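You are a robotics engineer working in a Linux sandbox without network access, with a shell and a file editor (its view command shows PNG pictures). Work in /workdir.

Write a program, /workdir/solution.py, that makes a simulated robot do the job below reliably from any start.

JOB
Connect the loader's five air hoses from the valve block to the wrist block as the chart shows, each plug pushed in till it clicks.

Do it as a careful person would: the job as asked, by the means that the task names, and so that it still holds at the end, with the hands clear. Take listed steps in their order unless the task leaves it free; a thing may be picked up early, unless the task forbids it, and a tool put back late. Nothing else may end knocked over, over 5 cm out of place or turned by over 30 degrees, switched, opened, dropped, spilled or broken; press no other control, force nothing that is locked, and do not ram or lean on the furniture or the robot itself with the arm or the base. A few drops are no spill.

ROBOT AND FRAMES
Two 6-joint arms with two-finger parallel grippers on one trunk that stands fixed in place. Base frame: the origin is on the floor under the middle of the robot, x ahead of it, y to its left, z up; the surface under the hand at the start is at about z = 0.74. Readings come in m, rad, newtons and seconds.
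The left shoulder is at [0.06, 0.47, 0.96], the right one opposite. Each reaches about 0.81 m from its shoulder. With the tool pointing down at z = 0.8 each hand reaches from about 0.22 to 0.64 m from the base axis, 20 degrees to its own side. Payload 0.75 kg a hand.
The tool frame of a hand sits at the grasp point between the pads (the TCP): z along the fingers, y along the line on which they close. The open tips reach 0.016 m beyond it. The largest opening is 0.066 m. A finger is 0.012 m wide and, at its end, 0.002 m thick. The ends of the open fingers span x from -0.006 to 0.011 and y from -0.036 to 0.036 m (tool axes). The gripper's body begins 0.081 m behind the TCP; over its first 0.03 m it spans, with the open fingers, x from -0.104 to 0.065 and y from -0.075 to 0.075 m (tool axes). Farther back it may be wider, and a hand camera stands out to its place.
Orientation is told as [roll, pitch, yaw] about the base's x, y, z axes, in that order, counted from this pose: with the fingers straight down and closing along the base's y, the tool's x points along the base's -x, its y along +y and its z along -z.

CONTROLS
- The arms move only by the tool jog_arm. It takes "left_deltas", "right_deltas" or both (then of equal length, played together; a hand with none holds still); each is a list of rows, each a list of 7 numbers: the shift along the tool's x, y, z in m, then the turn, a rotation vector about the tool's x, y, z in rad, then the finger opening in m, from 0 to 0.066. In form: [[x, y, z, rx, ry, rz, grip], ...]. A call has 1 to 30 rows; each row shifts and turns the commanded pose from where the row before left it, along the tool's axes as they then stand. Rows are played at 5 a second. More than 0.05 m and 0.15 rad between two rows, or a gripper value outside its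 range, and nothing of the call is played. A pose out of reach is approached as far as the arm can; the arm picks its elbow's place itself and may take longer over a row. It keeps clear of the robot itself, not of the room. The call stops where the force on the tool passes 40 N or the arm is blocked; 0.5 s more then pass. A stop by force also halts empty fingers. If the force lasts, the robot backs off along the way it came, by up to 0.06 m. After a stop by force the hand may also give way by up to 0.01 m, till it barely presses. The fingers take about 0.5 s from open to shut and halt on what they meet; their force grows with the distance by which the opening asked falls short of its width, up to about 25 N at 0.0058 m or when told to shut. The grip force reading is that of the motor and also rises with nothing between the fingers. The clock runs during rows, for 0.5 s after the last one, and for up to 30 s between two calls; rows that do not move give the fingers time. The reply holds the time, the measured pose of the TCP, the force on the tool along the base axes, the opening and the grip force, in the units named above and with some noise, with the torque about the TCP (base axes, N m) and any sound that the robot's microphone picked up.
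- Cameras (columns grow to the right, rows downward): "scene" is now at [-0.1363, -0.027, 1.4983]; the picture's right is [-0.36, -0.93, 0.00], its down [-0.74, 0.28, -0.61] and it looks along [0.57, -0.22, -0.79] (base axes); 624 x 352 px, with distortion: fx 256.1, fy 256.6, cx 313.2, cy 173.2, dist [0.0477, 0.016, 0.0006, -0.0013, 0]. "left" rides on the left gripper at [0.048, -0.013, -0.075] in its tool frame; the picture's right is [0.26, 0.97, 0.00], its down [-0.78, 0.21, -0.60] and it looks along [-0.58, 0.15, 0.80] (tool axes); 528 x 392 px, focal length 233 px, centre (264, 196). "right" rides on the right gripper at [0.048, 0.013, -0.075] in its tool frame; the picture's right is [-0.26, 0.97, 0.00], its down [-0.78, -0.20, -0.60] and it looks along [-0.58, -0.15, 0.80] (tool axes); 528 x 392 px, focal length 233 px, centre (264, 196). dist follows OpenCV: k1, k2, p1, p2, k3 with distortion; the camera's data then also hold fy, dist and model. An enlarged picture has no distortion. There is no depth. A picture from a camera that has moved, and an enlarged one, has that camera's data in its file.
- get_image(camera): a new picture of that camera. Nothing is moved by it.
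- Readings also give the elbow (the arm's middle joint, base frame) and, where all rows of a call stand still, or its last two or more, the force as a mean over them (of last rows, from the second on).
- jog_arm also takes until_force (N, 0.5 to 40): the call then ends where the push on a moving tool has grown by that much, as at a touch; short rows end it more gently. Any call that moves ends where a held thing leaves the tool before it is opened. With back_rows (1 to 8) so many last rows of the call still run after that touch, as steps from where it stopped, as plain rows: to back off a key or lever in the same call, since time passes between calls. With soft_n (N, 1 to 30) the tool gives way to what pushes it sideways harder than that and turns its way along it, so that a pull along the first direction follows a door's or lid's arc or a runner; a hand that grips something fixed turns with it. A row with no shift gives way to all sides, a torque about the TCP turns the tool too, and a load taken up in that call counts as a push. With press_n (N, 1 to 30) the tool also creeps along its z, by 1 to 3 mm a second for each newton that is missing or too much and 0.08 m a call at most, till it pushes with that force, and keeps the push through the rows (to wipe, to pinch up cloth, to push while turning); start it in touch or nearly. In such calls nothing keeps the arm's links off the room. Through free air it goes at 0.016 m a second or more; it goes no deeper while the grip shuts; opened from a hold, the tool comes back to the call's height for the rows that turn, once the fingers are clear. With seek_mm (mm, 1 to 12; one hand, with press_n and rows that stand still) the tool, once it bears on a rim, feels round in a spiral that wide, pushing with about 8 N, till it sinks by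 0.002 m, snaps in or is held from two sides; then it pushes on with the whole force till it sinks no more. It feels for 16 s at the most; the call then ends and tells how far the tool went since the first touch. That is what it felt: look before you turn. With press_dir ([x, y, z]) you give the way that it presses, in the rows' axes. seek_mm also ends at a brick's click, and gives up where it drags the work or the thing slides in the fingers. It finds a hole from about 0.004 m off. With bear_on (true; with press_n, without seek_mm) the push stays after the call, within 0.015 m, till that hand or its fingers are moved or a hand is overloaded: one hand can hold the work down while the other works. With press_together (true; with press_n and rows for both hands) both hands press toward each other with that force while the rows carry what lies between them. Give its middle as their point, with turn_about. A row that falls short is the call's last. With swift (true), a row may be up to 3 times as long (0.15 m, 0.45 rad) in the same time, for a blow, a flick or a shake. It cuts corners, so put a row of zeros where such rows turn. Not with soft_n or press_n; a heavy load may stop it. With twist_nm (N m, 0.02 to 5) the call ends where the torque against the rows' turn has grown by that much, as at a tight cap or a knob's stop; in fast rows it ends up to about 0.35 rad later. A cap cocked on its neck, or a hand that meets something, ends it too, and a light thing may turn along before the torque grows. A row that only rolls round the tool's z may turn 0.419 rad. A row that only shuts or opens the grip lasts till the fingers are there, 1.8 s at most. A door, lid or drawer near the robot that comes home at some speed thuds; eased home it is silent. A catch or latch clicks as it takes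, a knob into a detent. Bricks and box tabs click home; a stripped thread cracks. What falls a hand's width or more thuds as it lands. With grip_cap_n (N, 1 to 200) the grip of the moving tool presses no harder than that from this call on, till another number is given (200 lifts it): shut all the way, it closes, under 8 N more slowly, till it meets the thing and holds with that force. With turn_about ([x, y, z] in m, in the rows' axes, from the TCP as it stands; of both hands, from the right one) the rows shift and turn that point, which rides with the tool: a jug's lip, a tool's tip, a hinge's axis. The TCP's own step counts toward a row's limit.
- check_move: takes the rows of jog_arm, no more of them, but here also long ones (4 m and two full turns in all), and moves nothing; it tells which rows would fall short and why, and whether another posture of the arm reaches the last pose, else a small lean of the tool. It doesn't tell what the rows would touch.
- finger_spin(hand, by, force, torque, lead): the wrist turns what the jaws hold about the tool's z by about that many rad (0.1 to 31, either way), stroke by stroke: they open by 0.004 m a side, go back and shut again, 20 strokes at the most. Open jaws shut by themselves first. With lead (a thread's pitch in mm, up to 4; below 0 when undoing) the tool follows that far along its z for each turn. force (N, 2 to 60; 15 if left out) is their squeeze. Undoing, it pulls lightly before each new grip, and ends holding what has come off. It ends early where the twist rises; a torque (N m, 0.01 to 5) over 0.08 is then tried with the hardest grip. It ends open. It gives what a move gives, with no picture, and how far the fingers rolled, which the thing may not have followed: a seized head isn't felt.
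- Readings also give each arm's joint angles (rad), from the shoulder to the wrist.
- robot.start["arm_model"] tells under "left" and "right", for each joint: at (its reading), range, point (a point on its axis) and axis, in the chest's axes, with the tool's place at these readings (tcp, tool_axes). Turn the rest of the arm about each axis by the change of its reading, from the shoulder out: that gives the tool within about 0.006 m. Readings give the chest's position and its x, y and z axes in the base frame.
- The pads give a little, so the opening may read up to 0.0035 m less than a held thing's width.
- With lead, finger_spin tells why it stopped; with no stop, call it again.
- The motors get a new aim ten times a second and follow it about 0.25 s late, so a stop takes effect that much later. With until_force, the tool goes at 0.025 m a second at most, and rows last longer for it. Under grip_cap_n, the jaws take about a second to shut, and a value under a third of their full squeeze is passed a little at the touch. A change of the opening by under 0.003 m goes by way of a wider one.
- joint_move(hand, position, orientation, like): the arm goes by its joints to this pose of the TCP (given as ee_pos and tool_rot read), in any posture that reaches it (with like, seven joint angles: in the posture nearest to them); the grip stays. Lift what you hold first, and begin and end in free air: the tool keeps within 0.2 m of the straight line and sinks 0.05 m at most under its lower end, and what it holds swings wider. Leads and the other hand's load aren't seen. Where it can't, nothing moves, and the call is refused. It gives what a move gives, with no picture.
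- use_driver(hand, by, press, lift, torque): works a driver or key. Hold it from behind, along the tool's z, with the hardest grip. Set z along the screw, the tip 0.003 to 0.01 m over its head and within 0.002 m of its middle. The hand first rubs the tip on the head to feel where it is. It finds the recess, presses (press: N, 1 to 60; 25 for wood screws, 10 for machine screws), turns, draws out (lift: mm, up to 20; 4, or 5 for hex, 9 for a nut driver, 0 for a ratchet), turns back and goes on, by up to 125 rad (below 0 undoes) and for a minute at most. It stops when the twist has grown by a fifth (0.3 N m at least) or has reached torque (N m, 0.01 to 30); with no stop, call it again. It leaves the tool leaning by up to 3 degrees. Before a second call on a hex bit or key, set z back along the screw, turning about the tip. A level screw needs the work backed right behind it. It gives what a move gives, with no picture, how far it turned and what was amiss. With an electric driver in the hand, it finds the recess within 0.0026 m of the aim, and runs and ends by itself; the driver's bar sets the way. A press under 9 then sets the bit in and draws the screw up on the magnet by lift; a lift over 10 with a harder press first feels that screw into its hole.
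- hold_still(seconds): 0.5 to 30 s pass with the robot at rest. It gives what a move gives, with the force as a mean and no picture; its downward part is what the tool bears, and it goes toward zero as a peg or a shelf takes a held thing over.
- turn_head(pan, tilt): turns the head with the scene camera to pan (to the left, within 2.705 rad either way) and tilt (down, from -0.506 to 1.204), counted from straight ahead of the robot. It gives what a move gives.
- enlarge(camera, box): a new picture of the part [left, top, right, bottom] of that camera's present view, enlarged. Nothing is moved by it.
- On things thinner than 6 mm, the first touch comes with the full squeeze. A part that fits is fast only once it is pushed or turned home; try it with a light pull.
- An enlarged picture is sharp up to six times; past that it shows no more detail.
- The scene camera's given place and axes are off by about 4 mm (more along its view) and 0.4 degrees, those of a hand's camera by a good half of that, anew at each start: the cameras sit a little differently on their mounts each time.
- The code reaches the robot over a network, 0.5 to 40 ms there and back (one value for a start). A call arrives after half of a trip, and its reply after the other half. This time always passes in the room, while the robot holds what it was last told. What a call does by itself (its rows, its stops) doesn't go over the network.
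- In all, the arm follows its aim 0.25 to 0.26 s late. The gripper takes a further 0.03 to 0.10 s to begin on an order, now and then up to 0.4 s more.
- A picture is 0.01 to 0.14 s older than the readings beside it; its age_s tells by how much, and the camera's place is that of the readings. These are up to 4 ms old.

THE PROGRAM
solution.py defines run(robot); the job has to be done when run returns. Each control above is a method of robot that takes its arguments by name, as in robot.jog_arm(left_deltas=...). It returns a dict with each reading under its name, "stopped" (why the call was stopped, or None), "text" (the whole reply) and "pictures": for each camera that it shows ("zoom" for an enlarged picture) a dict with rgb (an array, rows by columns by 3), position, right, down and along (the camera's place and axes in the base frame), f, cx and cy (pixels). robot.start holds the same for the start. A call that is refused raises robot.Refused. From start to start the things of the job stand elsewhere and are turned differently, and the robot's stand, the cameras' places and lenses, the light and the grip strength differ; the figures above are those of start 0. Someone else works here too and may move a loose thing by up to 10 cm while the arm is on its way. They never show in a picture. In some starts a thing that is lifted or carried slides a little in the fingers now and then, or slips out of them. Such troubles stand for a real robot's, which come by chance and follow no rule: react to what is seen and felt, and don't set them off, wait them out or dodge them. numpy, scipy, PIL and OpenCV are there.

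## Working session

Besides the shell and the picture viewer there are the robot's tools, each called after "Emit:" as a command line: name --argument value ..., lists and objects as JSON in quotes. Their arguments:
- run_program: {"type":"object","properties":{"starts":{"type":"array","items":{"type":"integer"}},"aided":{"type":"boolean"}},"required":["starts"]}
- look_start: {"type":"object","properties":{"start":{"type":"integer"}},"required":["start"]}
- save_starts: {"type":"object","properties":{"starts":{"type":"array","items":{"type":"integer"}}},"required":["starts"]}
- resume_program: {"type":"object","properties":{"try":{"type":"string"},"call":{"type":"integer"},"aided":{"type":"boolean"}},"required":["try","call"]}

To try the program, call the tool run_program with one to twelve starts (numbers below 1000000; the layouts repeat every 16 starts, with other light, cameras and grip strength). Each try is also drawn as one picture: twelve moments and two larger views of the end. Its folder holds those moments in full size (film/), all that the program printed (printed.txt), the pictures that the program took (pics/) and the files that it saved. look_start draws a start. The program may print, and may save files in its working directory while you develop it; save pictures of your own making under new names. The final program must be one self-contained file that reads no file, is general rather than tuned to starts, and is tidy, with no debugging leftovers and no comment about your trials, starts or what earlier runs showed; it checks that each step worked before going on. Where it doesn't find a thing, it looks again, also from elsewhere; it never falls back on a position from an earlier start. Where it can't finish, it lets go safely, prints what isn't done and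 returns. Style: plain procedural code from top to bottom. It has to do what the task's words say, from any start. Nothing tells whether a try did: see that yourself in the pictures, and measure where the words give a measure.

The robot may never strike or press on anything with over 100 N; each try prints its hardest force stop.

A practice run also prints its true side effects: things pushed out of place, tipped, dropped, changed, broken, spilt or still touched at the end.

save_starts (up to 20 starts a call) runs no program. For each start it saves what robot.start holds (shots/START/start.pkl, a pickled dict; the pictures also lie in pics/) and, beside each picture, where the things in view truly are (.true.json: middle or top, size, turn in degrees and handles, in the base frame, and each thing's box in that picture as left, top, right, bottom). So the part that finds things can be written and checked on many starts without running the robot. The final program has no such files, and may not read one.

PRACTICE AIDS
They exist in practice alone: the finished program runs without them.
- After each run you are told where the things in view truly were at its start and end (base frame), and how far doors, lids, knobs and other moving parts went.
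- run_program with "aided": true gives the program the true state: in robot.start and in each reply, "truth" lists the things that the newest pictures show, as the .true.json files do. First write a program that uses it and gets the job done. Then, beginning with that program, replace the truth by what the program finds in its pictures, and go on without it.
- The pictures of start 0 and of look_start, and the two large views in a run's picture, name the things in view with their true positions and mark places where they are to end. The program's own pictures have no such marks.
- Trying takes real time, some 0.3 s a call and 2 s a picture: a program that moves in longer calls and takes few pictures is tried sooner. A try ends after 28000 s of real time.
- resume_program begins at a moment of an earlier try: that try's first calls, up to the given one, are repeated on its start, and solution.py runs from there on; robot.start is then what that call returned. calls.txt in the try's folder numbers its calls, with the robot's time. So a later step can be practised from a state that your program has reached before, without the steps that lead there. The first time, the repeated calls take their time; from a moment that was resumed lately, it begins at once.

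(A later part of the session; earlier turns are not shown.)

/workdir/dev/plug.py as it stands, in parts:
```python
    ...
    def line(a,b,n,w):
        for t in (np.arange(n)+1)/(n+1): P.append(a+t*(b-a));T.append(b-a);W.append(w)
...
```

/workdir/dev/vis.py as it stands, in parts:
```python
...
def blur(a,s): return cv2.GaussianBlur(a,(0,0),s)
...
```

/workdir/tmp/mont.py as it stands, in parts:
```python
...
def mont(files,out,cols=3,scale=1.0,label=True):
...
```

View /workdir/tmp/a.png

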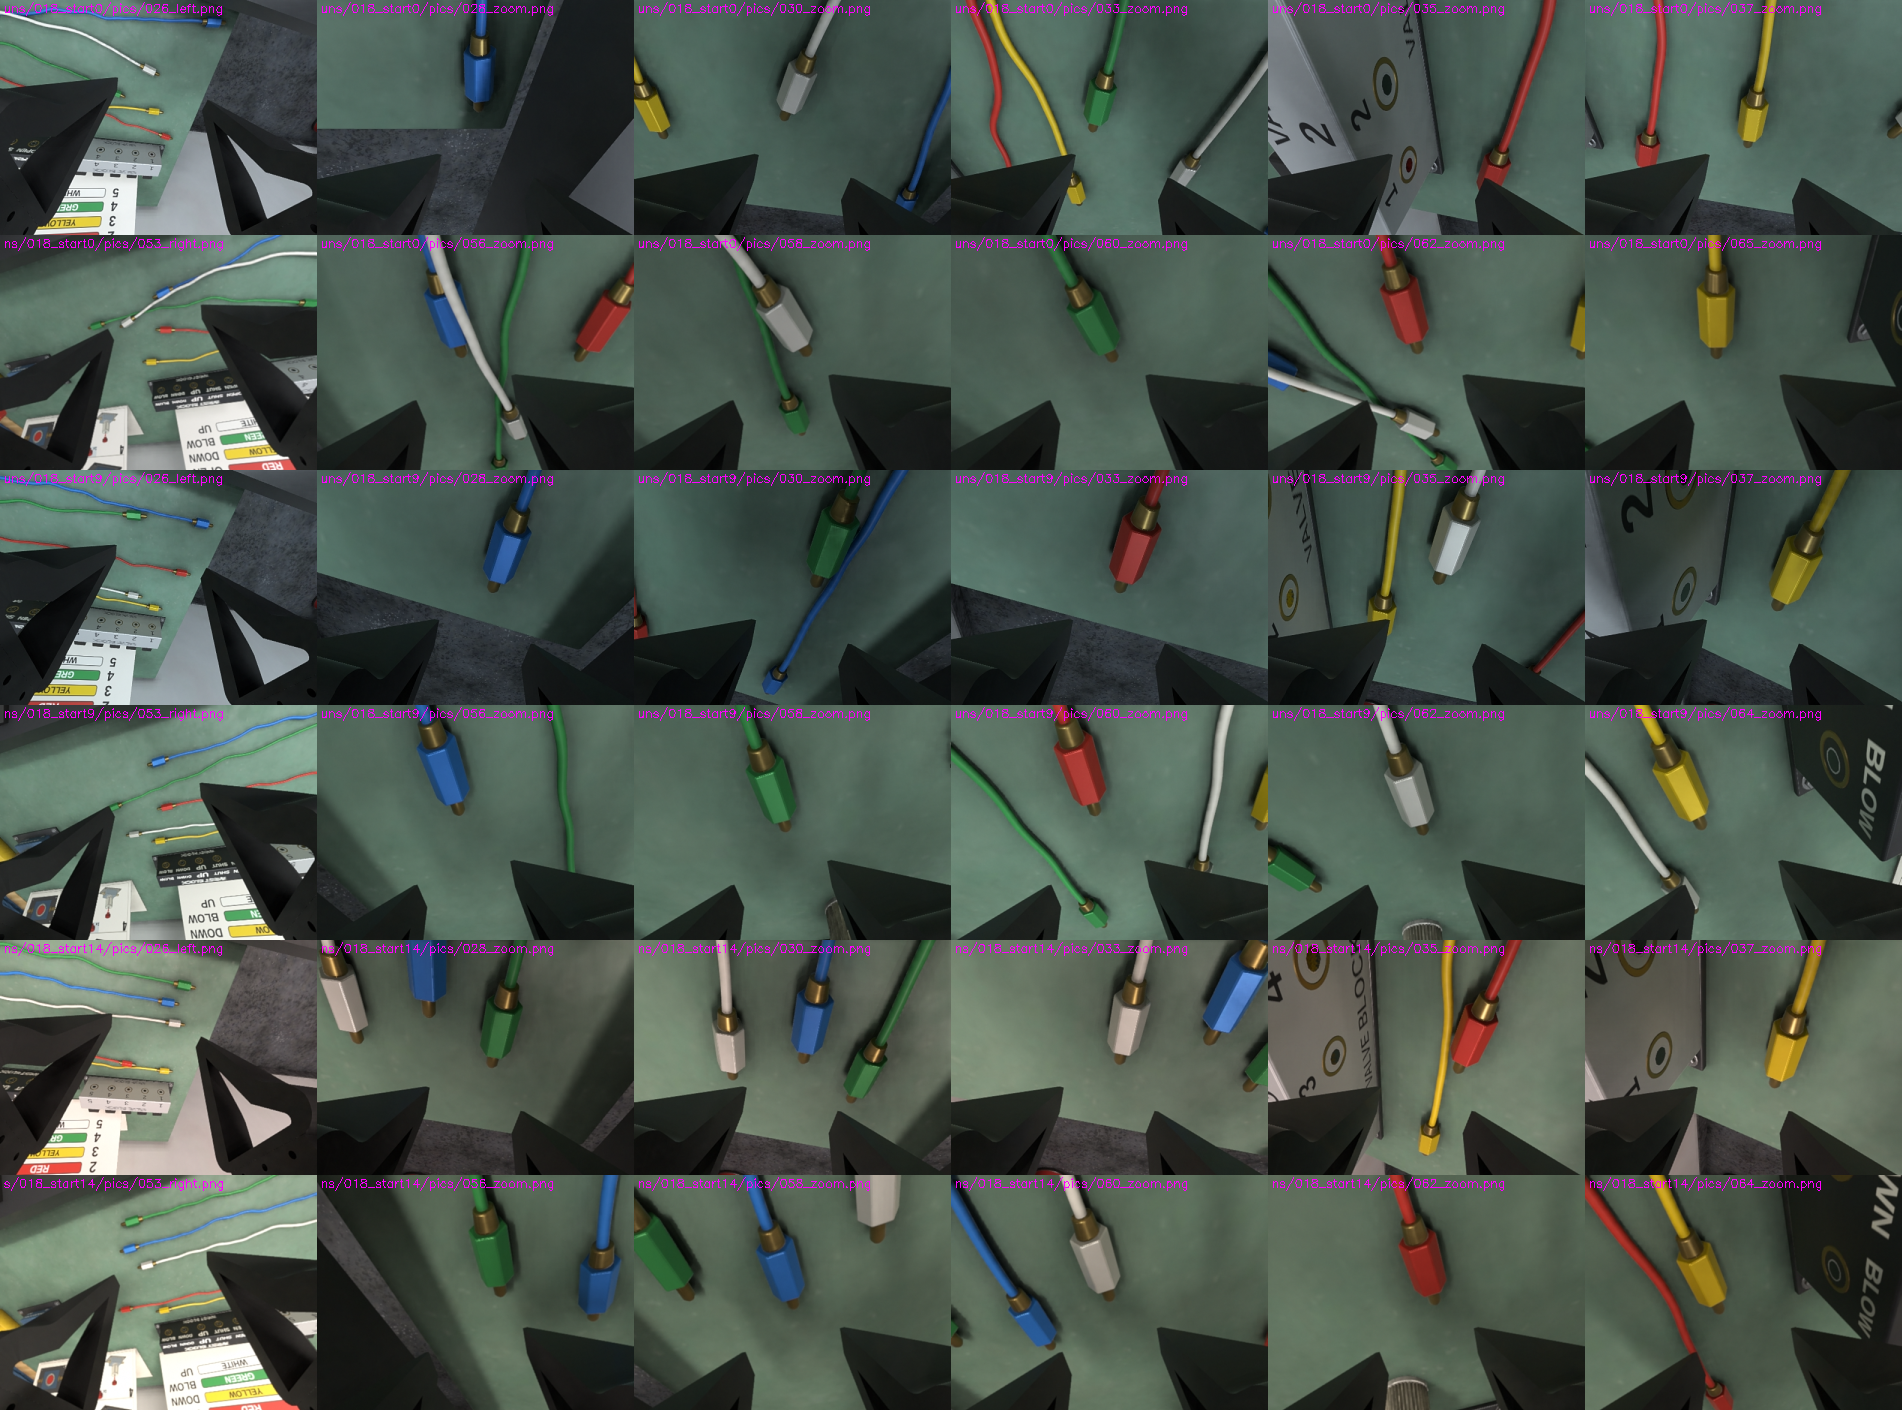

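```bash
cd /workdir && cat > tmp/an11.py <<'EOF'
import sys,json,glob; sys.path.insert(0,'dev')
from ctl import *
def matcol(rgb):
    p=rgb[::3,::3].reshape(-1,3).astype(np.float32)+4; L=np.log(p); a=L[:,0]-L[:,1]; b=L[:,2]-L[:,1]
    m=(a<-0.12)&(a>-0.75)&(b<0.08)&(b>-0.45)&(a+b<-0.25)&(p[:,1]>35)
    return np.median(L[m],0),np.median(a[m]),np.median(b[m])
img=np.full((900,900,3),40,np.uint8)
col={'red':(0,0,255),'blue':(255,80,0),'green':(0,255,0),'yellow':(0,255,255),'white':(255,255,255),'brass':(0,100,170),'mat':(150,150,0)}
def dot(a,b,c): cv2.circle(img,(int(450+a*200),int(450-b*200)),2,col[c],-1)
S={c:[] for c in col}
for s in(0,4,5,9,12,14):
    log=pickle.load(open(f'runs/018_start{s}/log.pkl','rb'))
    for n,k,r,_ in log:
        if n=='enlarge' or n=='get_image':
            c=list(r['pictures'].values())[0]
            if k['camera']=='scene' and (n=='get_image' or c['f']<900): continue
            try: M,a,b=matcol(c['rgb'])
            except Exception: continue
            if n=='enlarge' and k['camera']!='scene' and len(S['mat'])%5==0: print(s,k['camera'],np.exp(M).round(),round(a,2),round(b,2))
            if n=='enlarge' and k['camera']!='scene':
                S['mat'].append(0)
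                L=np.log(blur(c['rgb'].astype(np.float32),1)[::3,::3].reshape(-1,3)+4)-M
                u=(450+(L[:,0]-L[:,1])*200).astype(int).clip(0,899); v=(450-(L[:,2]-L[:,1])*200).astype(int).clip(0,899); ok=L.max(1)>-0.9
                img[v[ok],u[ok]]=np.clip(np.exp(L[ok]+M)[:,::-1]*1.5,0,255)
for t in np.arange(-2,2.1,0.5):
    cv2.line(img,(int(450+t*200),0),(int(450+t*200),900),(90,90,90)); cv2.line(img,(0,int(450+t*200)),(900,int(450+t*200)),(90,90,90))
cv2.imwrite('tmp/a.png',img)
EOF
python3 tmp/an11.py
```

```text
0 left [ 84. 106.  98.] -0.24 -0.09
0 right [80. 99. 89.] -0.21 -0.11
4 left [67. 88. 87.] -0.28 -0.02
4 right [73. 94. 89.] -0.25 -0.05
5 left [63. 86. 78.] -0.25 -0.04
5 right [ 79. 103.  99.] -0.26 -0.04
9 left [70. 90. 83.] -0.26 -0.08
9 right [ 85. 106.  93.] -0.22 -0.13
12 left [ 91. 112. 101.] -0.23 -0.11
12 right [ 90. 105.  88.] -0.15 -0.17
14 left [101. 114.  96.] -0.13 -0.17
14 right [80. 93. 78.] -0.15 -0.18
```

View /workdir/tmp/a.png

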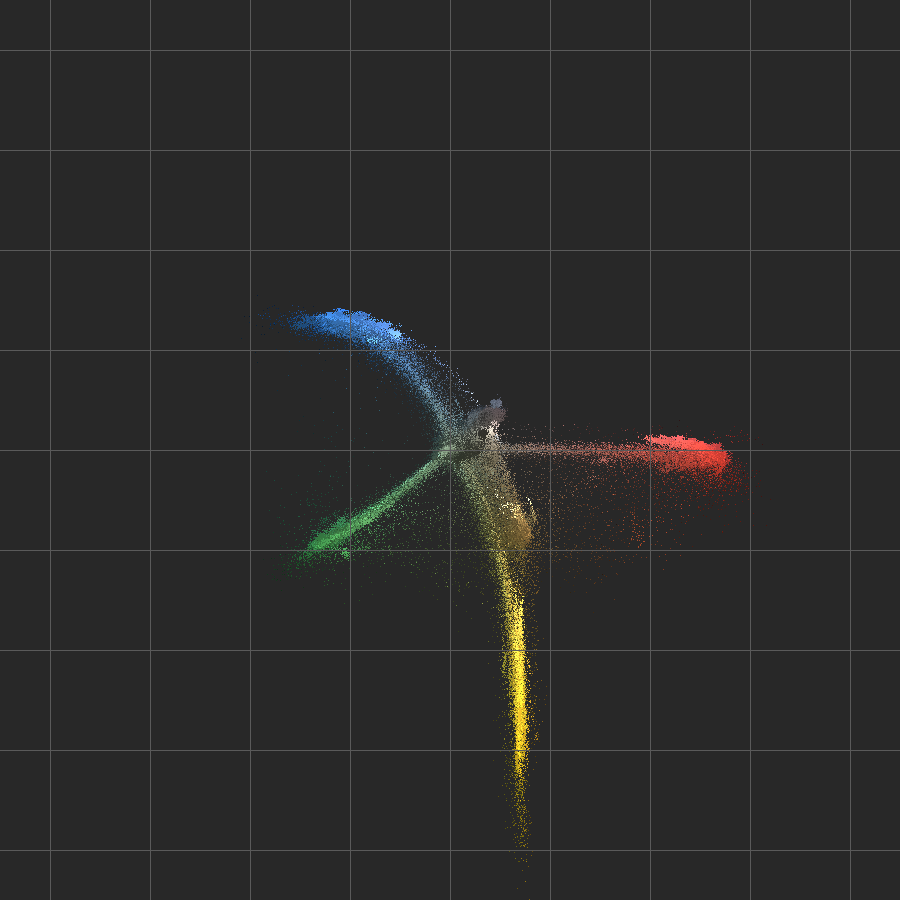

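```bash
cd /workdir && cat > tmp/an11.py <<'EOF'
import sys,json,glob; sys.path.insert(0,'dev')
from ctl import *
def matcol(rgb):
    L=np.log(blur(rgb.astype(np.float32),1.5)[::3,::3].reshape(-1,3)+4); g=(L[:,0]+L[:,2])/2-L[:,1]
    m=(g<-0.09)&(g>-0.42)&(L[:,1]>np.log(45))&(np.abs(L[:,0]-L[:,2])<0.45)
    c=np.median(L[m]-L[m][:,1:2],0)
    return c+np.median(L[m][:,1])
ims=[]
for s in(0,4,5,9,12,14):
    img=np.full((600,600,3),40,np.uint8)
    log=pickle.load(open(f'runs/018_start{s}/log.pkl','rb'))
    Z=[list(r['pictures'].values())[0] for n,k,r,_ in log if n=='enlarge' and k['camera']=='scene']
    for c in Z:
        M=matcol(c['rgb']); print(s,np.exp(M).round(),np.round(M-M[1],2))
    for c in Z[3:5]:
        M=matcol(c['rgb'])
        L=np.log(blur(c['rgb'].astype(np.float32),0.7).reshape(-1,3)+4)-M
        u=(250+(L[:,0]-L[:,1])*200).astype(int).clip(0,599); v=(200-(L[:,2]-L[:,1])*200).astype(int).clip(0,599); ok=L.max(1)>-0.9
        img[v[ok],u[ok]]=np.clip(np.exp(L[ok]+M)[:,::-1]*1.5,0,255)
    for t in np.arange(-2,2.1,0.5):
        cv2.line(img,(int(250+t*200),0),(int(250+t*200),900),(90,90,90)); cv2.line(img,(0,int(200+t*200)),(900,int(200+t*200)),(90,90,90))
    ims.append(img)
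sys.path.insert(0,'tmp'); from mont import mont
mont(ims,'tmp/a.png',3)
EOF
python3 tmp/an11.py | awk 'NR%3==1'
```

```text
0 [ 91. 111.  91.] [-0.2  0.  -0.2]
0 [ 93. 114.  94.] [-0.21  0.   -0.19]
4 [ 78. 103.  97.] [-0.27  0.   -0.06]
4 [ 80. 106. 100.] [-0.27  0.   -0.05]
5 [120. 149. 138.] [-0.22  0.   -0.07]
5 [126. 157. 147.] [-0.22  0.   -0.07]
9 [ 91. 113.  97.] [-0.21  0.   -0.15]
9 [ 95. 118. 102.] [-0.21  0.   -0.15]
12 [ 91. 111.  92.] [-0.2   0.   -0.19]
12 [ 95. 116.  97.] [-0.2   0.   -0.18]
14 [100. 118.  99.] [-0.17  0.   -0.18]
14 [106. 125. 105.] [-0.17  0.   -0.18]
```

View /workdir/tmp/a.png

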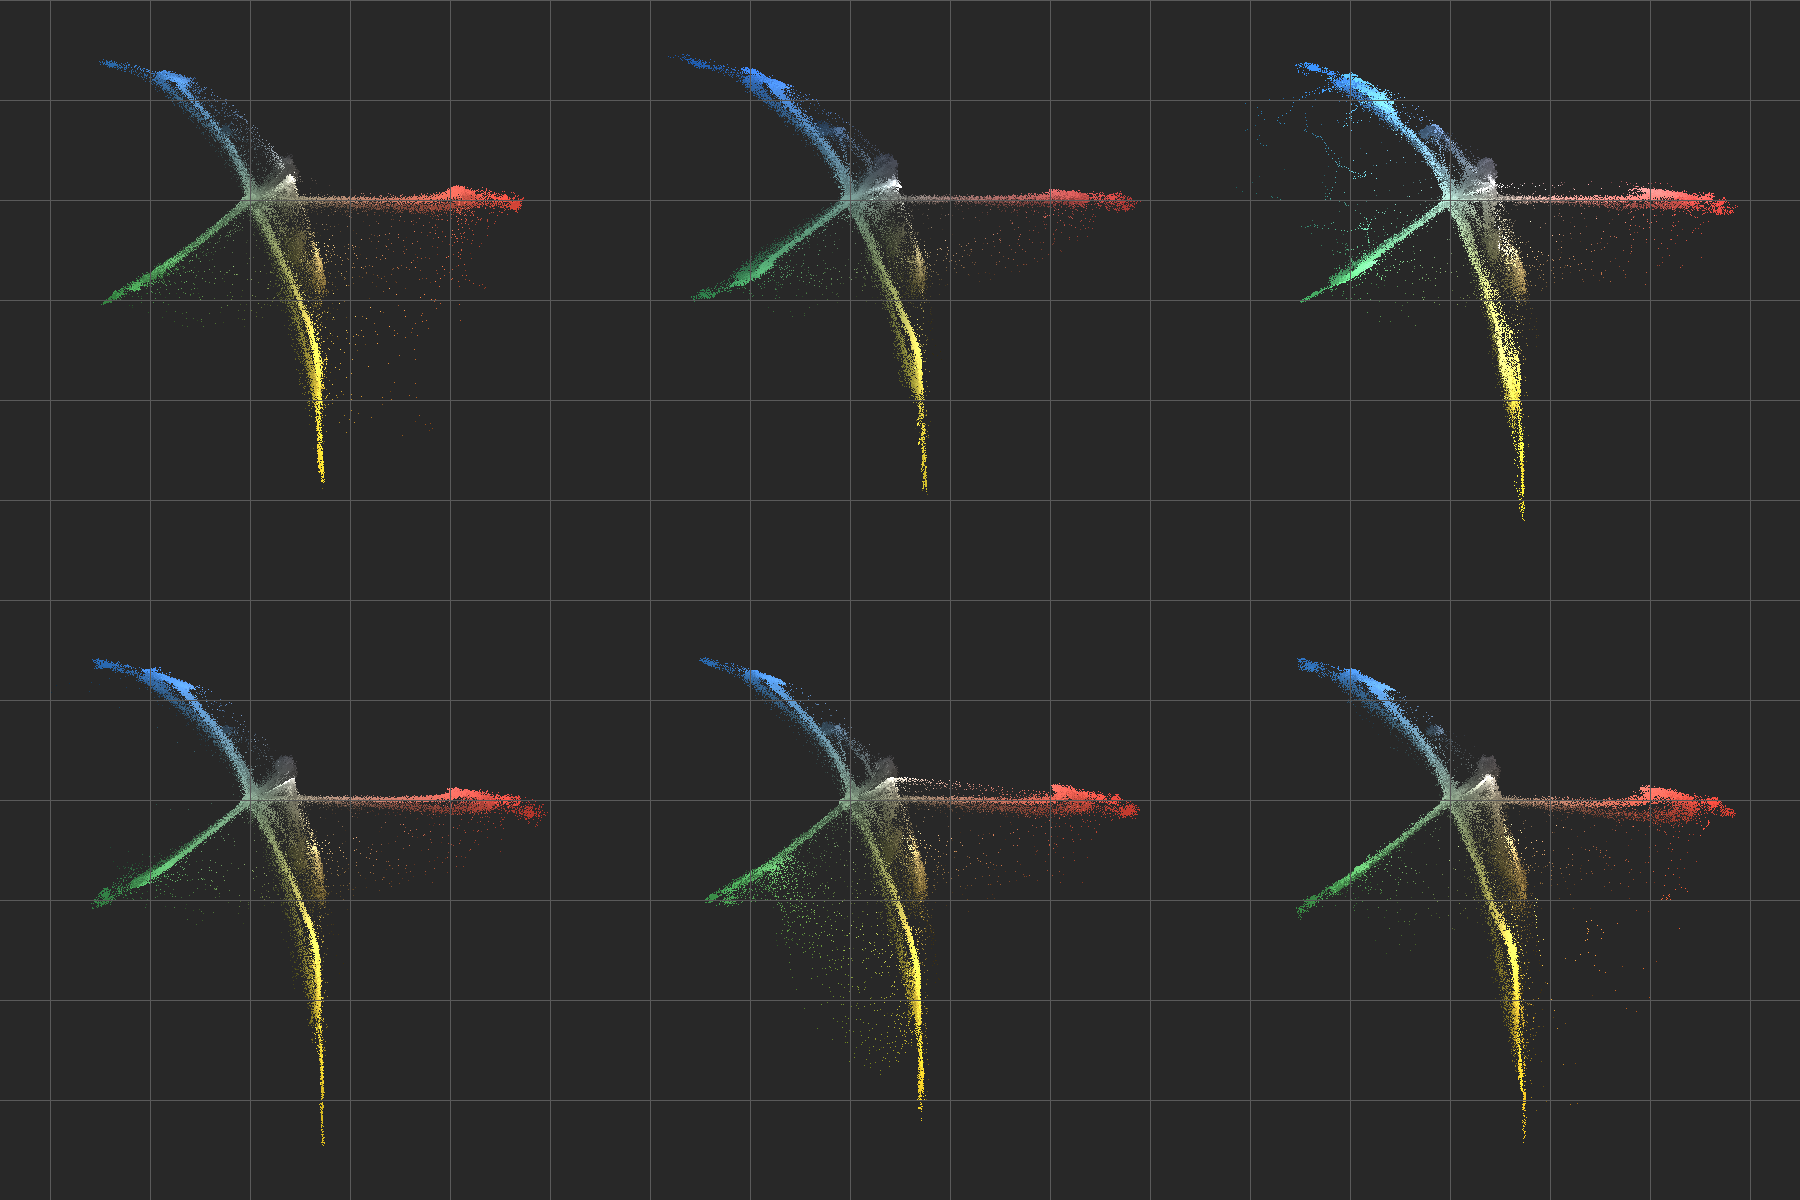

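```bash
cd /workdir; ls; ls dev tmp runs; cat dev/lib.py
```

```text
dev
pics
runs
shots
solution.py
start0
tmp
dev:
__pycache__
ctl.py
lib.py
plug.py
vis.py

runs:
002_start1
003_start0
004_start0
005_start0
006_start1
006_start2
006_start3
006_start4
006_start5
006_start6
007_start0
008_start0
009_start0
010_start0
011_start0
012_start0
013_start0
014_start0
015_start0
016_start0
017_start0
018_start0
018_start12
018_start14
018_start4
018_start5
018_start9

tmp:
a.png
an1.py
an10.py
an11.py
an2.py
an3.py
an4.py
an5.py
an6.py
an7.py
an8.py
an9.py
b.png
c.png
mont.py
import numpy as np, pickle
from scipy.spatial.transform import Rotation as Rot
R0=np.diag([-1.,1,-1])
def rmat(rpy): return Rot.from_euler('xyz',rpy).as_matrix()@R0
def rpy(R): return Rot.from_matrix(R@R0).as_euler('xyz')
def rv2m(v): return Rot.from_rotvec(v).as_matrix()
def m2rv(R): return Rot.from_matrix(R).as_rotvec()
def pose(r,h): return np.array(r[h+'_ee_pos']),rmat(r[h+'_tool_rot'])
def rows(p0,Ra,p1,Rb,g,step=0.03,turn=0.12):
    rv=m2rv(Ra.T@Rb)
    n=int(max(1,np.ceil(np.linalg.norm(p1-p0)/step-1e-6),np.ceil(np.linalg.norm(rv)/turn)))
    out=[];R=Ra
    for i in range(n):
        out.append(list(map(float,R.T@(p1-p0)/n))+list(map(float,rv/n))+[g])
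        R=R@rv2m(rv/n)
    return out
JI=[0,1,3,4,5,6]
class Kin:
    def __init__(s,start,h):
        m=start['arm_model'][h]
        s.at=np.array(m['at'])[JI]; s.pt=np.array(m['point'])[JI]; s.ax=np.array(m['axis'])[JI]
        s.ax/=np.linalg.norm(s.ax,axis=1)[:,None]
        s.tcp=np.array(m['tcp']); U,_,V=np.linalg.svd(np.array(m['tool_axes']).T); s.R=U@V
        s.cp=np.array(start['chest position']); U,_,V=np.linalg.svd(np.array(start['chest axes']).T); s.cR=U@V
    def fk(s,q):
        R=s.cR.copy(); t=s.cp.copy(); A=[];P=[]
        for i in range(6):
            A.append(R@s.ax[i]); P.append(R@s.pt[i]+t)
            Ri=rv2m(s.ax[i]*(q[i]-s.at[i])); t=t+R@(s.pt[i]-Ri@s.pt[i]); R=R@Ri
        p=R@s.tcp+t
        J=np.array([np.r_[np.cross(a,p-c),a] for a,c in zip(A,P)]).T
        return p,R@s.R,J
    def ik(s,p,R,q):
        q=np.array(q,float)
        for _ in range(30):
            pp,RR,J=s.fk(q); e=np.r_[p-pp,m2rv(R@RR.T)]
            d=np.linalg.solve(J.T@J+1e-9*np.eye(6),J.T@e); q+=d*min(1,0.3/(np.abs(d).max()+1e-12))
            if np.abs(d).max()<1e-7: break
        return q
def joints(r,h): return np.array(r[h+'_joint angles'])[JI]
class Bot:
    def __init__(s,robot):
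        s.robot=robot; s.r=robot.start; s.log=[('start',{},robot.start,None)]
        s.cmd={h:pose(s.r,h) for h in('left','right')}; s.g={h:s.r[h+'_opening'] for h in('left','right')}
        s.g={h:min(0.066,max(0,v)) for h,v in s.g.items()}
    def call(s,name,**k):
        r=getattr(s.robot,name)(**k)
        if 'left_ee_pos' in r: s.r=r
        s.log.append((name,k,r,dict(s.cmd)))
        return r
    def go(s,h,p,R=None,g=None,step=0.03,turn=0.12,still=0,**k):
        p0,Ra=s.cmd[h]
        if R is None: R=Ra
        if g is not None: s.g[h]=g
        rw=rows(p0,Ra,np.array(p,float),R,s.g[h],step,turn)+[[0,0,0,0,0,0,s.g[h]]]*still
        s.cmd[h]=(np.array(p,float),R)
        for i in range(0,len(rw),30):
            r=s.call('jog_arm',**{h+'_deltas':rw[i:i+30]},**k)
            if r['stopped']: print('STOP',r['stopped']); break
        return r
    def by(s,h,d,**k): return s.go(h,s.cmd[h][0]+np.array(d),**k)
    def pic(s,c): return s.call('get_image',camera=c)['pictures'][c]
    def zoom(s,c,box): return s.call('enlarge',camera=c,box=[int(b) for b in box])['pictures']['zoom']
    def save(s): pickle.dump(s.log,open('log.pkl','wb'))
def proj(c,P):
    P=np.atleast_2d(P)-c['position']; z=P@c['along']; x=P@c['right']/z; y=P@c['down']/z
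    if 'dist' in c:
        k1,k2,p1,p2,k3=c['dist']; r2=x*x+y*y; d=1+k1*r2+k2*r2*r2+k3*r2**3
        x,y=x*d+2*p1*x*y+p2*(r2+2*x*x),y*d+p1*(r2+2*y*y)+2*p2*x*y
    return np.c_[c['f']*x+c['cx'],c.get('fy',c['f'])*y+c['cy']]
def ray(c,u,v): return c['along']+(u-c['cx'])/c['f']*c['right']+(v-c['cy'])/c['f']*c['down']
def onz(c,u,v,z):
    d=ray(c,u,v); return c['position']+d*(z-c['position'][2])/d[2]
def extra(t): return [l for l in t.split('\n') if not l.startswith(('left_','right_','chest','head','time','left joints','right joints'))]
def frame(z,x):
    z=np.array(z,float); z/=np.linalg.norm(z); x=np.array(x,float); x-=z*(x@z); x/=np.linalg.norm(x)
    return np.c_[x,np.cross(z,x),z]
```

```bash
cd /workdir; cat dev/vis.py; cat dev/plug.py
```

```text
import numpy as np, cv2
from scipy.optimize import least_squares
from lib import *
PITCH=0.0442; PORT_Z=0.785; TOP=0.0357
UP=np.array([0,0,1.])
def warp(cam,origin,eu,ev,w,h,res,img=None):
    """picture sampled on a plane; pixel (i,j) is origin+res*(i*eu+j*ev)"""
    K=np.array([[cam['f'],0,cam['cx']-0.5],[0,cam['f'],cam['cy']-0.5],[0,0,1]])
    R=np.array([cam['right'],cam['down'],cam['along']])
    H=K@R@np.c_[eu*res,ev*res,origin-cam['position']]
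    img=cam['rgb'].astype(np.float32) if img is None else img
    return cv2.warpPerspective(img,H,(w,h),flags=cv2.INTER_LINEAR|cv2.WARP_INVERSE_MAP,borderMode=cv2.BORDER_CONSTANT,borderValue=0)
def blur(a,s): return cv2.GaussianBlur(a,(0,0),s)
def brass(im):
    im=im+12
    return np.log(np.minimum(im[...,0],im[...,1]*1.3)/im[...,2])
def ring_kernel(res,r=0.009,w=0.0013):
    n=int(0.015/res); g=np.arange(-n,n+1)*res; d=np.hypot(*np.meshgrid(g,g))
    k=np.exp(-0.5*((d-r)/w)**2); m=d<0.0145
    k=(k-k[m].mean())*m
    return (k/np.linalg.norm(k)).astype(np.float32)
def ring_score(im,res):
    b=brass(im); k=ring_kernel(res); m=(np.abs(k)>0).astype(np.float32); m/=m.sum()
    var=cv2.filter2D(b*b,-1,m)-cv2.filter2D(b,-1,m)**2
    return cv2.filter2D(b,-1,k)/np.sqrt((np.maximum(var,0)+0.03**2)*(np.abs(k)>0).sum())
def find_port_rows(cam):
    res=0.001; best=[]
    for yaw in np.radians(np.arange(-12,12.1,1.5)):
        ex=np.array([np.cos(yaw),np.sin(yaw),0]); ey=np.cross(UP,ex)
        o=np.array([0.55,-0.08,PORT_Z])+0.2*ex+0.5*ey
        s=ring_score(warp(cam,o,-ey,-ex,1000,400,res),res)
        s=cv2.dilate(s,np.ones((3,3),np.uint8))
        row=np.sort([np.roll(s,int(round(k*PITCH/res)),1) for k in range(-2,3)],0)
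        row=(row.mean(0)+row[0])/2
        for _ in range(3):
            j,i=np.unravel_index(row.argmax(),row.shape)
            best.append((row[j,i],o-ey*i*res-ex*j*res,yaw)); row[:,max(0,i-200):i+200]=-1
    best.sort(key=lambda b:-b[0]); out=[]
    for b in best:
        if all(np.linalg.norm(b[1]-o[1])>0.2 for o in out): out.append(b)
    return out[:3]
def peak(s):
    j,i=np.unravel_index(s.argmax(),s.shape)
    if 0<i<s.shape[1]-1 and 0<j<s.shape[0]-1:
        a,b,c=s[j,i-1:i+2]; di=0.5*(a-c)/min(a-2*b+c,-1e-9)
        a,b,c=s[j-1:j+2,i]; dj=0.5*(a-c)/min(a-2*b+c,-1e-9)
        return i+di,j+dj,float(b)
    return i,j,-1.0
def yawmat(y): return rv2m([0,0,y])
def refine_block(cam,centre,yaw):
    res=0.0005
    for it in range(3):
        R=yawmat(yaw); ex,ey=R[:,0],R[:,1]; pts=[];sc=[]
        for k in range(5):
            o=centre+ey*((2-k)*PITCH+0.025)+UP*0.025
            s=ring_score(warp(cam,o,-ey,-UP,101,101,res),res)[34:67,34:67]
            i,j,v=peak(s); P=o-ey*(i+34)*res-UP*(j+34)*res
            d=P-cam['position']; pts.append(cam['position']+d*(PORT_Z-cam['position'][2])/d[2]); sc.append(v)
        pts=np.array(pts); centre=pts.mean(0); e=(np.arange(2,-3,-1)@pts)/10
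        yaw=np.arctan2(-e[0],e[1])
    resid=pts-centre-np.outer(np.arange(2,-3,-1),e)
    return centre,yaw,np.linalg.norm(e),np.array(sc),resid
RES=0.0005
def faces(blk):
    c,R=blk['centre'],blk['R']; ex,ey=R[:,0],R[:,1]
    return [(c+0.14*ey+0.06*UP,-ey,-UP,560,240),(c+0.14*ey+0.07*ex+TOP*UP,-ey,-ex,560,180)]
def texture(im):
    g=np.log(im[...,:2].mean(2)+20)
    return blur(g,1.2)-blur(g,5)
def learn_block(cam,centre,yaw):
    blk=dict(centre=centre,R=yawmat(yaw),patches=[])
    for f,(o,eu,ev,w,h) in enumerate(faces(blk)):
        t=texture(warp(cam,o,eu,ev,w,h,RES))
        if f==0:
            boxes=[(280+(k-2)*89,120,26,26) for k in range(5)]+[(280+(k-2)*89+d,76,22,18) for k in range(5) for d in(-14,14)]+[(280+k*36,170,24,16) for k in range(-2,3)]
        else:
            boxes=[(280+(k-2)*89+d,112,22,22) for k in range(5) for d in(-14,14)]+[(280+k*40,66,26,18) for k in range(-2,3)]
        for i,j,a,b in boxes:
            blk['patches'].append((f,i,j,t[j-b:j+b+1,i-a:i+a+1].copy()))
    return blk
def moved(cam,x,pivot):
    R=rv2m(x[3:]); c=dict(cam)
    c['position']=pivot+R@(cam['position']-pivot)+x[:3]
    for k in('right','down','along'): c[k]=R@cam[k]
    return c
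def match_block(cam,blk,reach,least=0.6):
    out=[]; F=faces(blk)
    T=[texture(warp(cam,*f,RES)) for f in F]
    T=[cv2.copyMakeBorder(t,reach,reach,reach,reach,cv2.BORDER_CONSTANT) for t in T]
    for f,i,j,p in blk['patches']:
        b,a=p.shape[0]//2,p.shape[1]//2
        s=cv2.matchTemplate(T[f][j-b:j+b+1+2*reach,i-a:i+a+1+2*reach],p,cv2.TM_CCOEFF_NORMED)
        di,dj,v=peak(s)
        if v>least:
            o,eu,ev=F[f][:3]; P=o+RES*(i*eu+j*ev); Q=P+RES*((di-reach)*eu+(dj-reach)*ev)
            out.append((P,proj(cam,Q)[0],v,f))
    return out
def locate(cam,blocks,pivot,x0=np.zeros(6),reaches=(40,12,5),dbg=False):
    x=np.array(x0,float)
    for reach in reaches:
        c=moved(cam,x,pivot); M=[m for b in blocks for m in match_block(c,b,reach)]
        if len(M)<4: return None
        P=np.array([m[0] for m in M]); U=np.array([m[1] for m in M]); sc=np.linalg.norm(P-c['position'],axis=1)/cam['f']/0.0003
        def res(x): return ((proj(moved(cam,x,pivot),P)-U)*sc[:,None]).ravel()
        for fs in ((10,3,1) if reach>10 else (1,)):
            x=least_squares(lambda x:np.r_[res(x),(x-x0)/[.01,.01,.01,.06,.06,.06]],x,loss='cauchy',f_scale=fs,x_scale=[.001]*3+[.01]*3).x
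        e=np.hypot(*res(x).reshape(-1,2).T)*0.3
        if dbg: print('   reach',reach,len(M),(e<1).sum(),np.round(np.median(e),2))
    return x,int((e<1).sum()),float(np.median(e)),P[e<1]
from vis import *
# plug frame: x along the nose, origin at the middle of the hexagon
HEX_R=0.0088; HEX_L=0.0128; NOSE_R=0.0033; NOSE_TIP=0.0252; FER_R=(0.0056,0.0046); FER_END=-0.0211; HOSE_R=0.003
def plug_edges(eye):
    """visible edge points of the plug seen from eye (plug frame): points, tangents, kind"""
    ang=np.arange(6)*np.pi/3; V=np.c_[np.zeros(6),np.cos(ang),np.sin(ang)]*HEX_R
    N=np.c_[np.zeros(6),np.cos(ang+np.pi/6),np.sin(ang+np.pi/6)]
    seen=N@eye>HEX_R*0.866; X=np.array([1.,0,0]); P=[];T=[];W=[]
    def line(a,b,n,w):
        for t in (np.arange(n)+1)/(n+1): P.append(a+t*(b-a));T.append(b-a);W.append(w)
    for k in range(6):
        if seen[k] or seen[k-1]: line(V[k]-X*HEX_L,V[k]+X*HEX_L,10,int(seen[k] and seen[k-1]))
        for s in(-1,1):
            cap=s*eye[0]>HEX_L
            if seen[k] or cap: line(V[k]+X*s*HEX_L,V[(k+1)%6]+X*s*HEX_L,5,int(seen[k] and cap))
    side=np.cross(X,eye); side/=np.linalg.norm(side); near=np.cross(side,X)
    for s in(-1,1):
        line(X*HEX_L+s*side*NOSE_R,X*(NOSE_TIP-NOSE_R)+s*side*NOSE_R,5,2)
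        line(-X*HEX_L+s*side*FER_R[0],X*FER_END+s*side*FER_R[1],4,2)
    c=X*(NOSE_TIP-NOSE_R); fw=np.cross(eye-c,side); fw*=np.sign(fw[0])/np.linalg.norm(fw)
    for t in np.linspace(-1.3,1.3,9):
        P.append(c+NOSE_R*(fw*np.cos(t)+side*np.sin(t)));T.append(side*np.cos(t)-fw*np.sin(t));W.append(2)
    for t in np.linspace(-1.3,1.3,9):
        P.append(-X*HEX_L+FER_R[0]*(near*np.cos(t)+side*np.sin(t)));T.append(side*np.cos(t)-near*np.sin(t));W.append(2)
    P=np.array(P);T=np.array(T);W=np.array(W); T/=np.linalg.norm(T,axis=1)[:,None]
    d=eye-P; d/=np.linalg.norm(d,axis=1)[:,None]
    S=P[:,None]+d[:,None]*np.arange(0.001,0.04,0.001)[None,:,None]
    x=S[...,0]; r=np.hypot(S[...,1],S[...,2])
    body=(np.abs(x)<HEX_L)&((S@N.T).max(2)<HEX_R*0.866-0.0001)
    rear=(x<-HEX_L)&(r<np.where(x>FER_END,FER_R[1]-0.0002,HOSE_R+0.0005))
    nose=(x>HEX_L)&(x<NOSE_TIP-0.001)&(r<NOSE_R-0.0006)
    ok=~(body|rear|nose).any(1)
    return P[ok],T[ok],W[ok]
def edge_maps(cam):
    L=blur(np.log(cam['rgb'].astype(np.float32)+20),1.0)
    return cv2.Sobel(L,-1,1,0,scale=1/8),cv2.Sobel(L,-1,0,1,scale=1/8)
def sample(img,U): return cv2.remap(img,(U[...,0]-0.5).astype(np.float32),(U[...,1]-0.5).astype(np.float32),cv2.INTER_LINEAR)
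def fit_plug(cam,G,c,R,c0,R0_,sig_p,sig_r,widths=(1.6,1.2,0.8,0.5,0.35,0.25)):
    """sig_p: 3x3 whitening of position error; sig_r: 2 whitening rows for axis error"""
    for w in widths:
        P,T,W=plug_edges(R.T@(cam['position']-c)); Pw=c+P@R.T
        U=proj(cam,Pw); t=proj(cam,Pw+1e-4*T@R.T)-U; n=np.c_[t[:,1],-t[:,0]]; n/=np.linalg.norm(n,axis=1)[:,None]
        px=cam['f']*0.001/((c-cam['position'])@cam['along']); off=np.linspace(-2.5,2.5,41)*w*px
        S=U[:,None]+n[:,None]*off[None,:,None]
        g=sample(G[0],S)*n[:,0,None,None]+sample(G[1],S)*n[:,1,None,None]
        E=np.linalg.norm(g,axis=2); E=E/(E+0.04)
        top=(E>=np.roll(E,1,1))&(E>=np.roll(E,-1,1)); top[:,[0,-1]]=False
        A=E*top*np.exp(-0.5*(off/(w*px))**2); k=A.argmax(1); i=np.arange(len(k)); wt=A[i,k]; k=np.clip(k,1,39)
        a,b_,d=E[i,k-1],E[i,k],E[i,k+1]
        dist=(off[k]+(off[1]-off[0])*np.clip(0.5*(a-d)/np.minimum(a-2*b_+d,-1e-9),-1,1))/px
        J=np.array([((proj(cam,Pw+D)-U)*n).sum(1) for D in [np.eye(3)[j]*1e-5 for j in range(3)]+[np.cross(np.eye(3)[j]*1e-5,Pw-c) for j in range(3)]]).T/1e-5/px
        ax=R[:,0]; Jp=np.zeros((6,6)); Jp[:3,:3]=sig_p; Jp[3:5,3:]=sig_r@np.cross(np.eye(3),ax).T; Jp[5,3:]=ax/0.5
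        rp=np.r_[sig_p@(c0-c),sig_r@(R0_[:,0]-ax),0]
        x=np.zeros(6); s=max(0.3*w,0.12)
        for _ in range(4):
            ww=wt/(1+((dist-J@x)/(2*s))**2)/(2*s)**2
            x=np.linalg.solve(J.T@(J*ww[:,None])+Jp.T@Jp,J.T@(ww*dist)+Jp.T@rp)
        c=c+x[:3]; R=rv2m(x[3:])@R
    return c,R,float(np.mean(E[i,k]*(wt>0)*np.exp(-0.5*((dist-J@x)/0.2)**2)))
def draw_plug(cam,c,R,im=None,k=2):
    im=cv2.resize(np.ascontiguousarray(cam['rgb'][...,::-1]),None,fx=k,fy=k,interpolation=cv2.INTER_CUBIC) if im is None else im
    P,T,W=plug_edges(R.T@(cam['position']-c))
    for u,w in zip(proj(cam,c+P@R.T),W): cv2.circle(im,(int((u[0]*k-0.5)*16),int((u[1]*k-0.5)*16)),24,[(255,0,255),(255,255,0),(0,0,255)][w],-1,cv2.LINE_AA,4)
    return im
def plugR(a,roll=0):
    a=np.array(a,float); a/=np.linalg.norm(a); y=np.cross(UP,a); y/=np.linalg.norm(y)
    return np.c_[a,y,np.cross(a,y)]@rv2m([roll,0,0])
```

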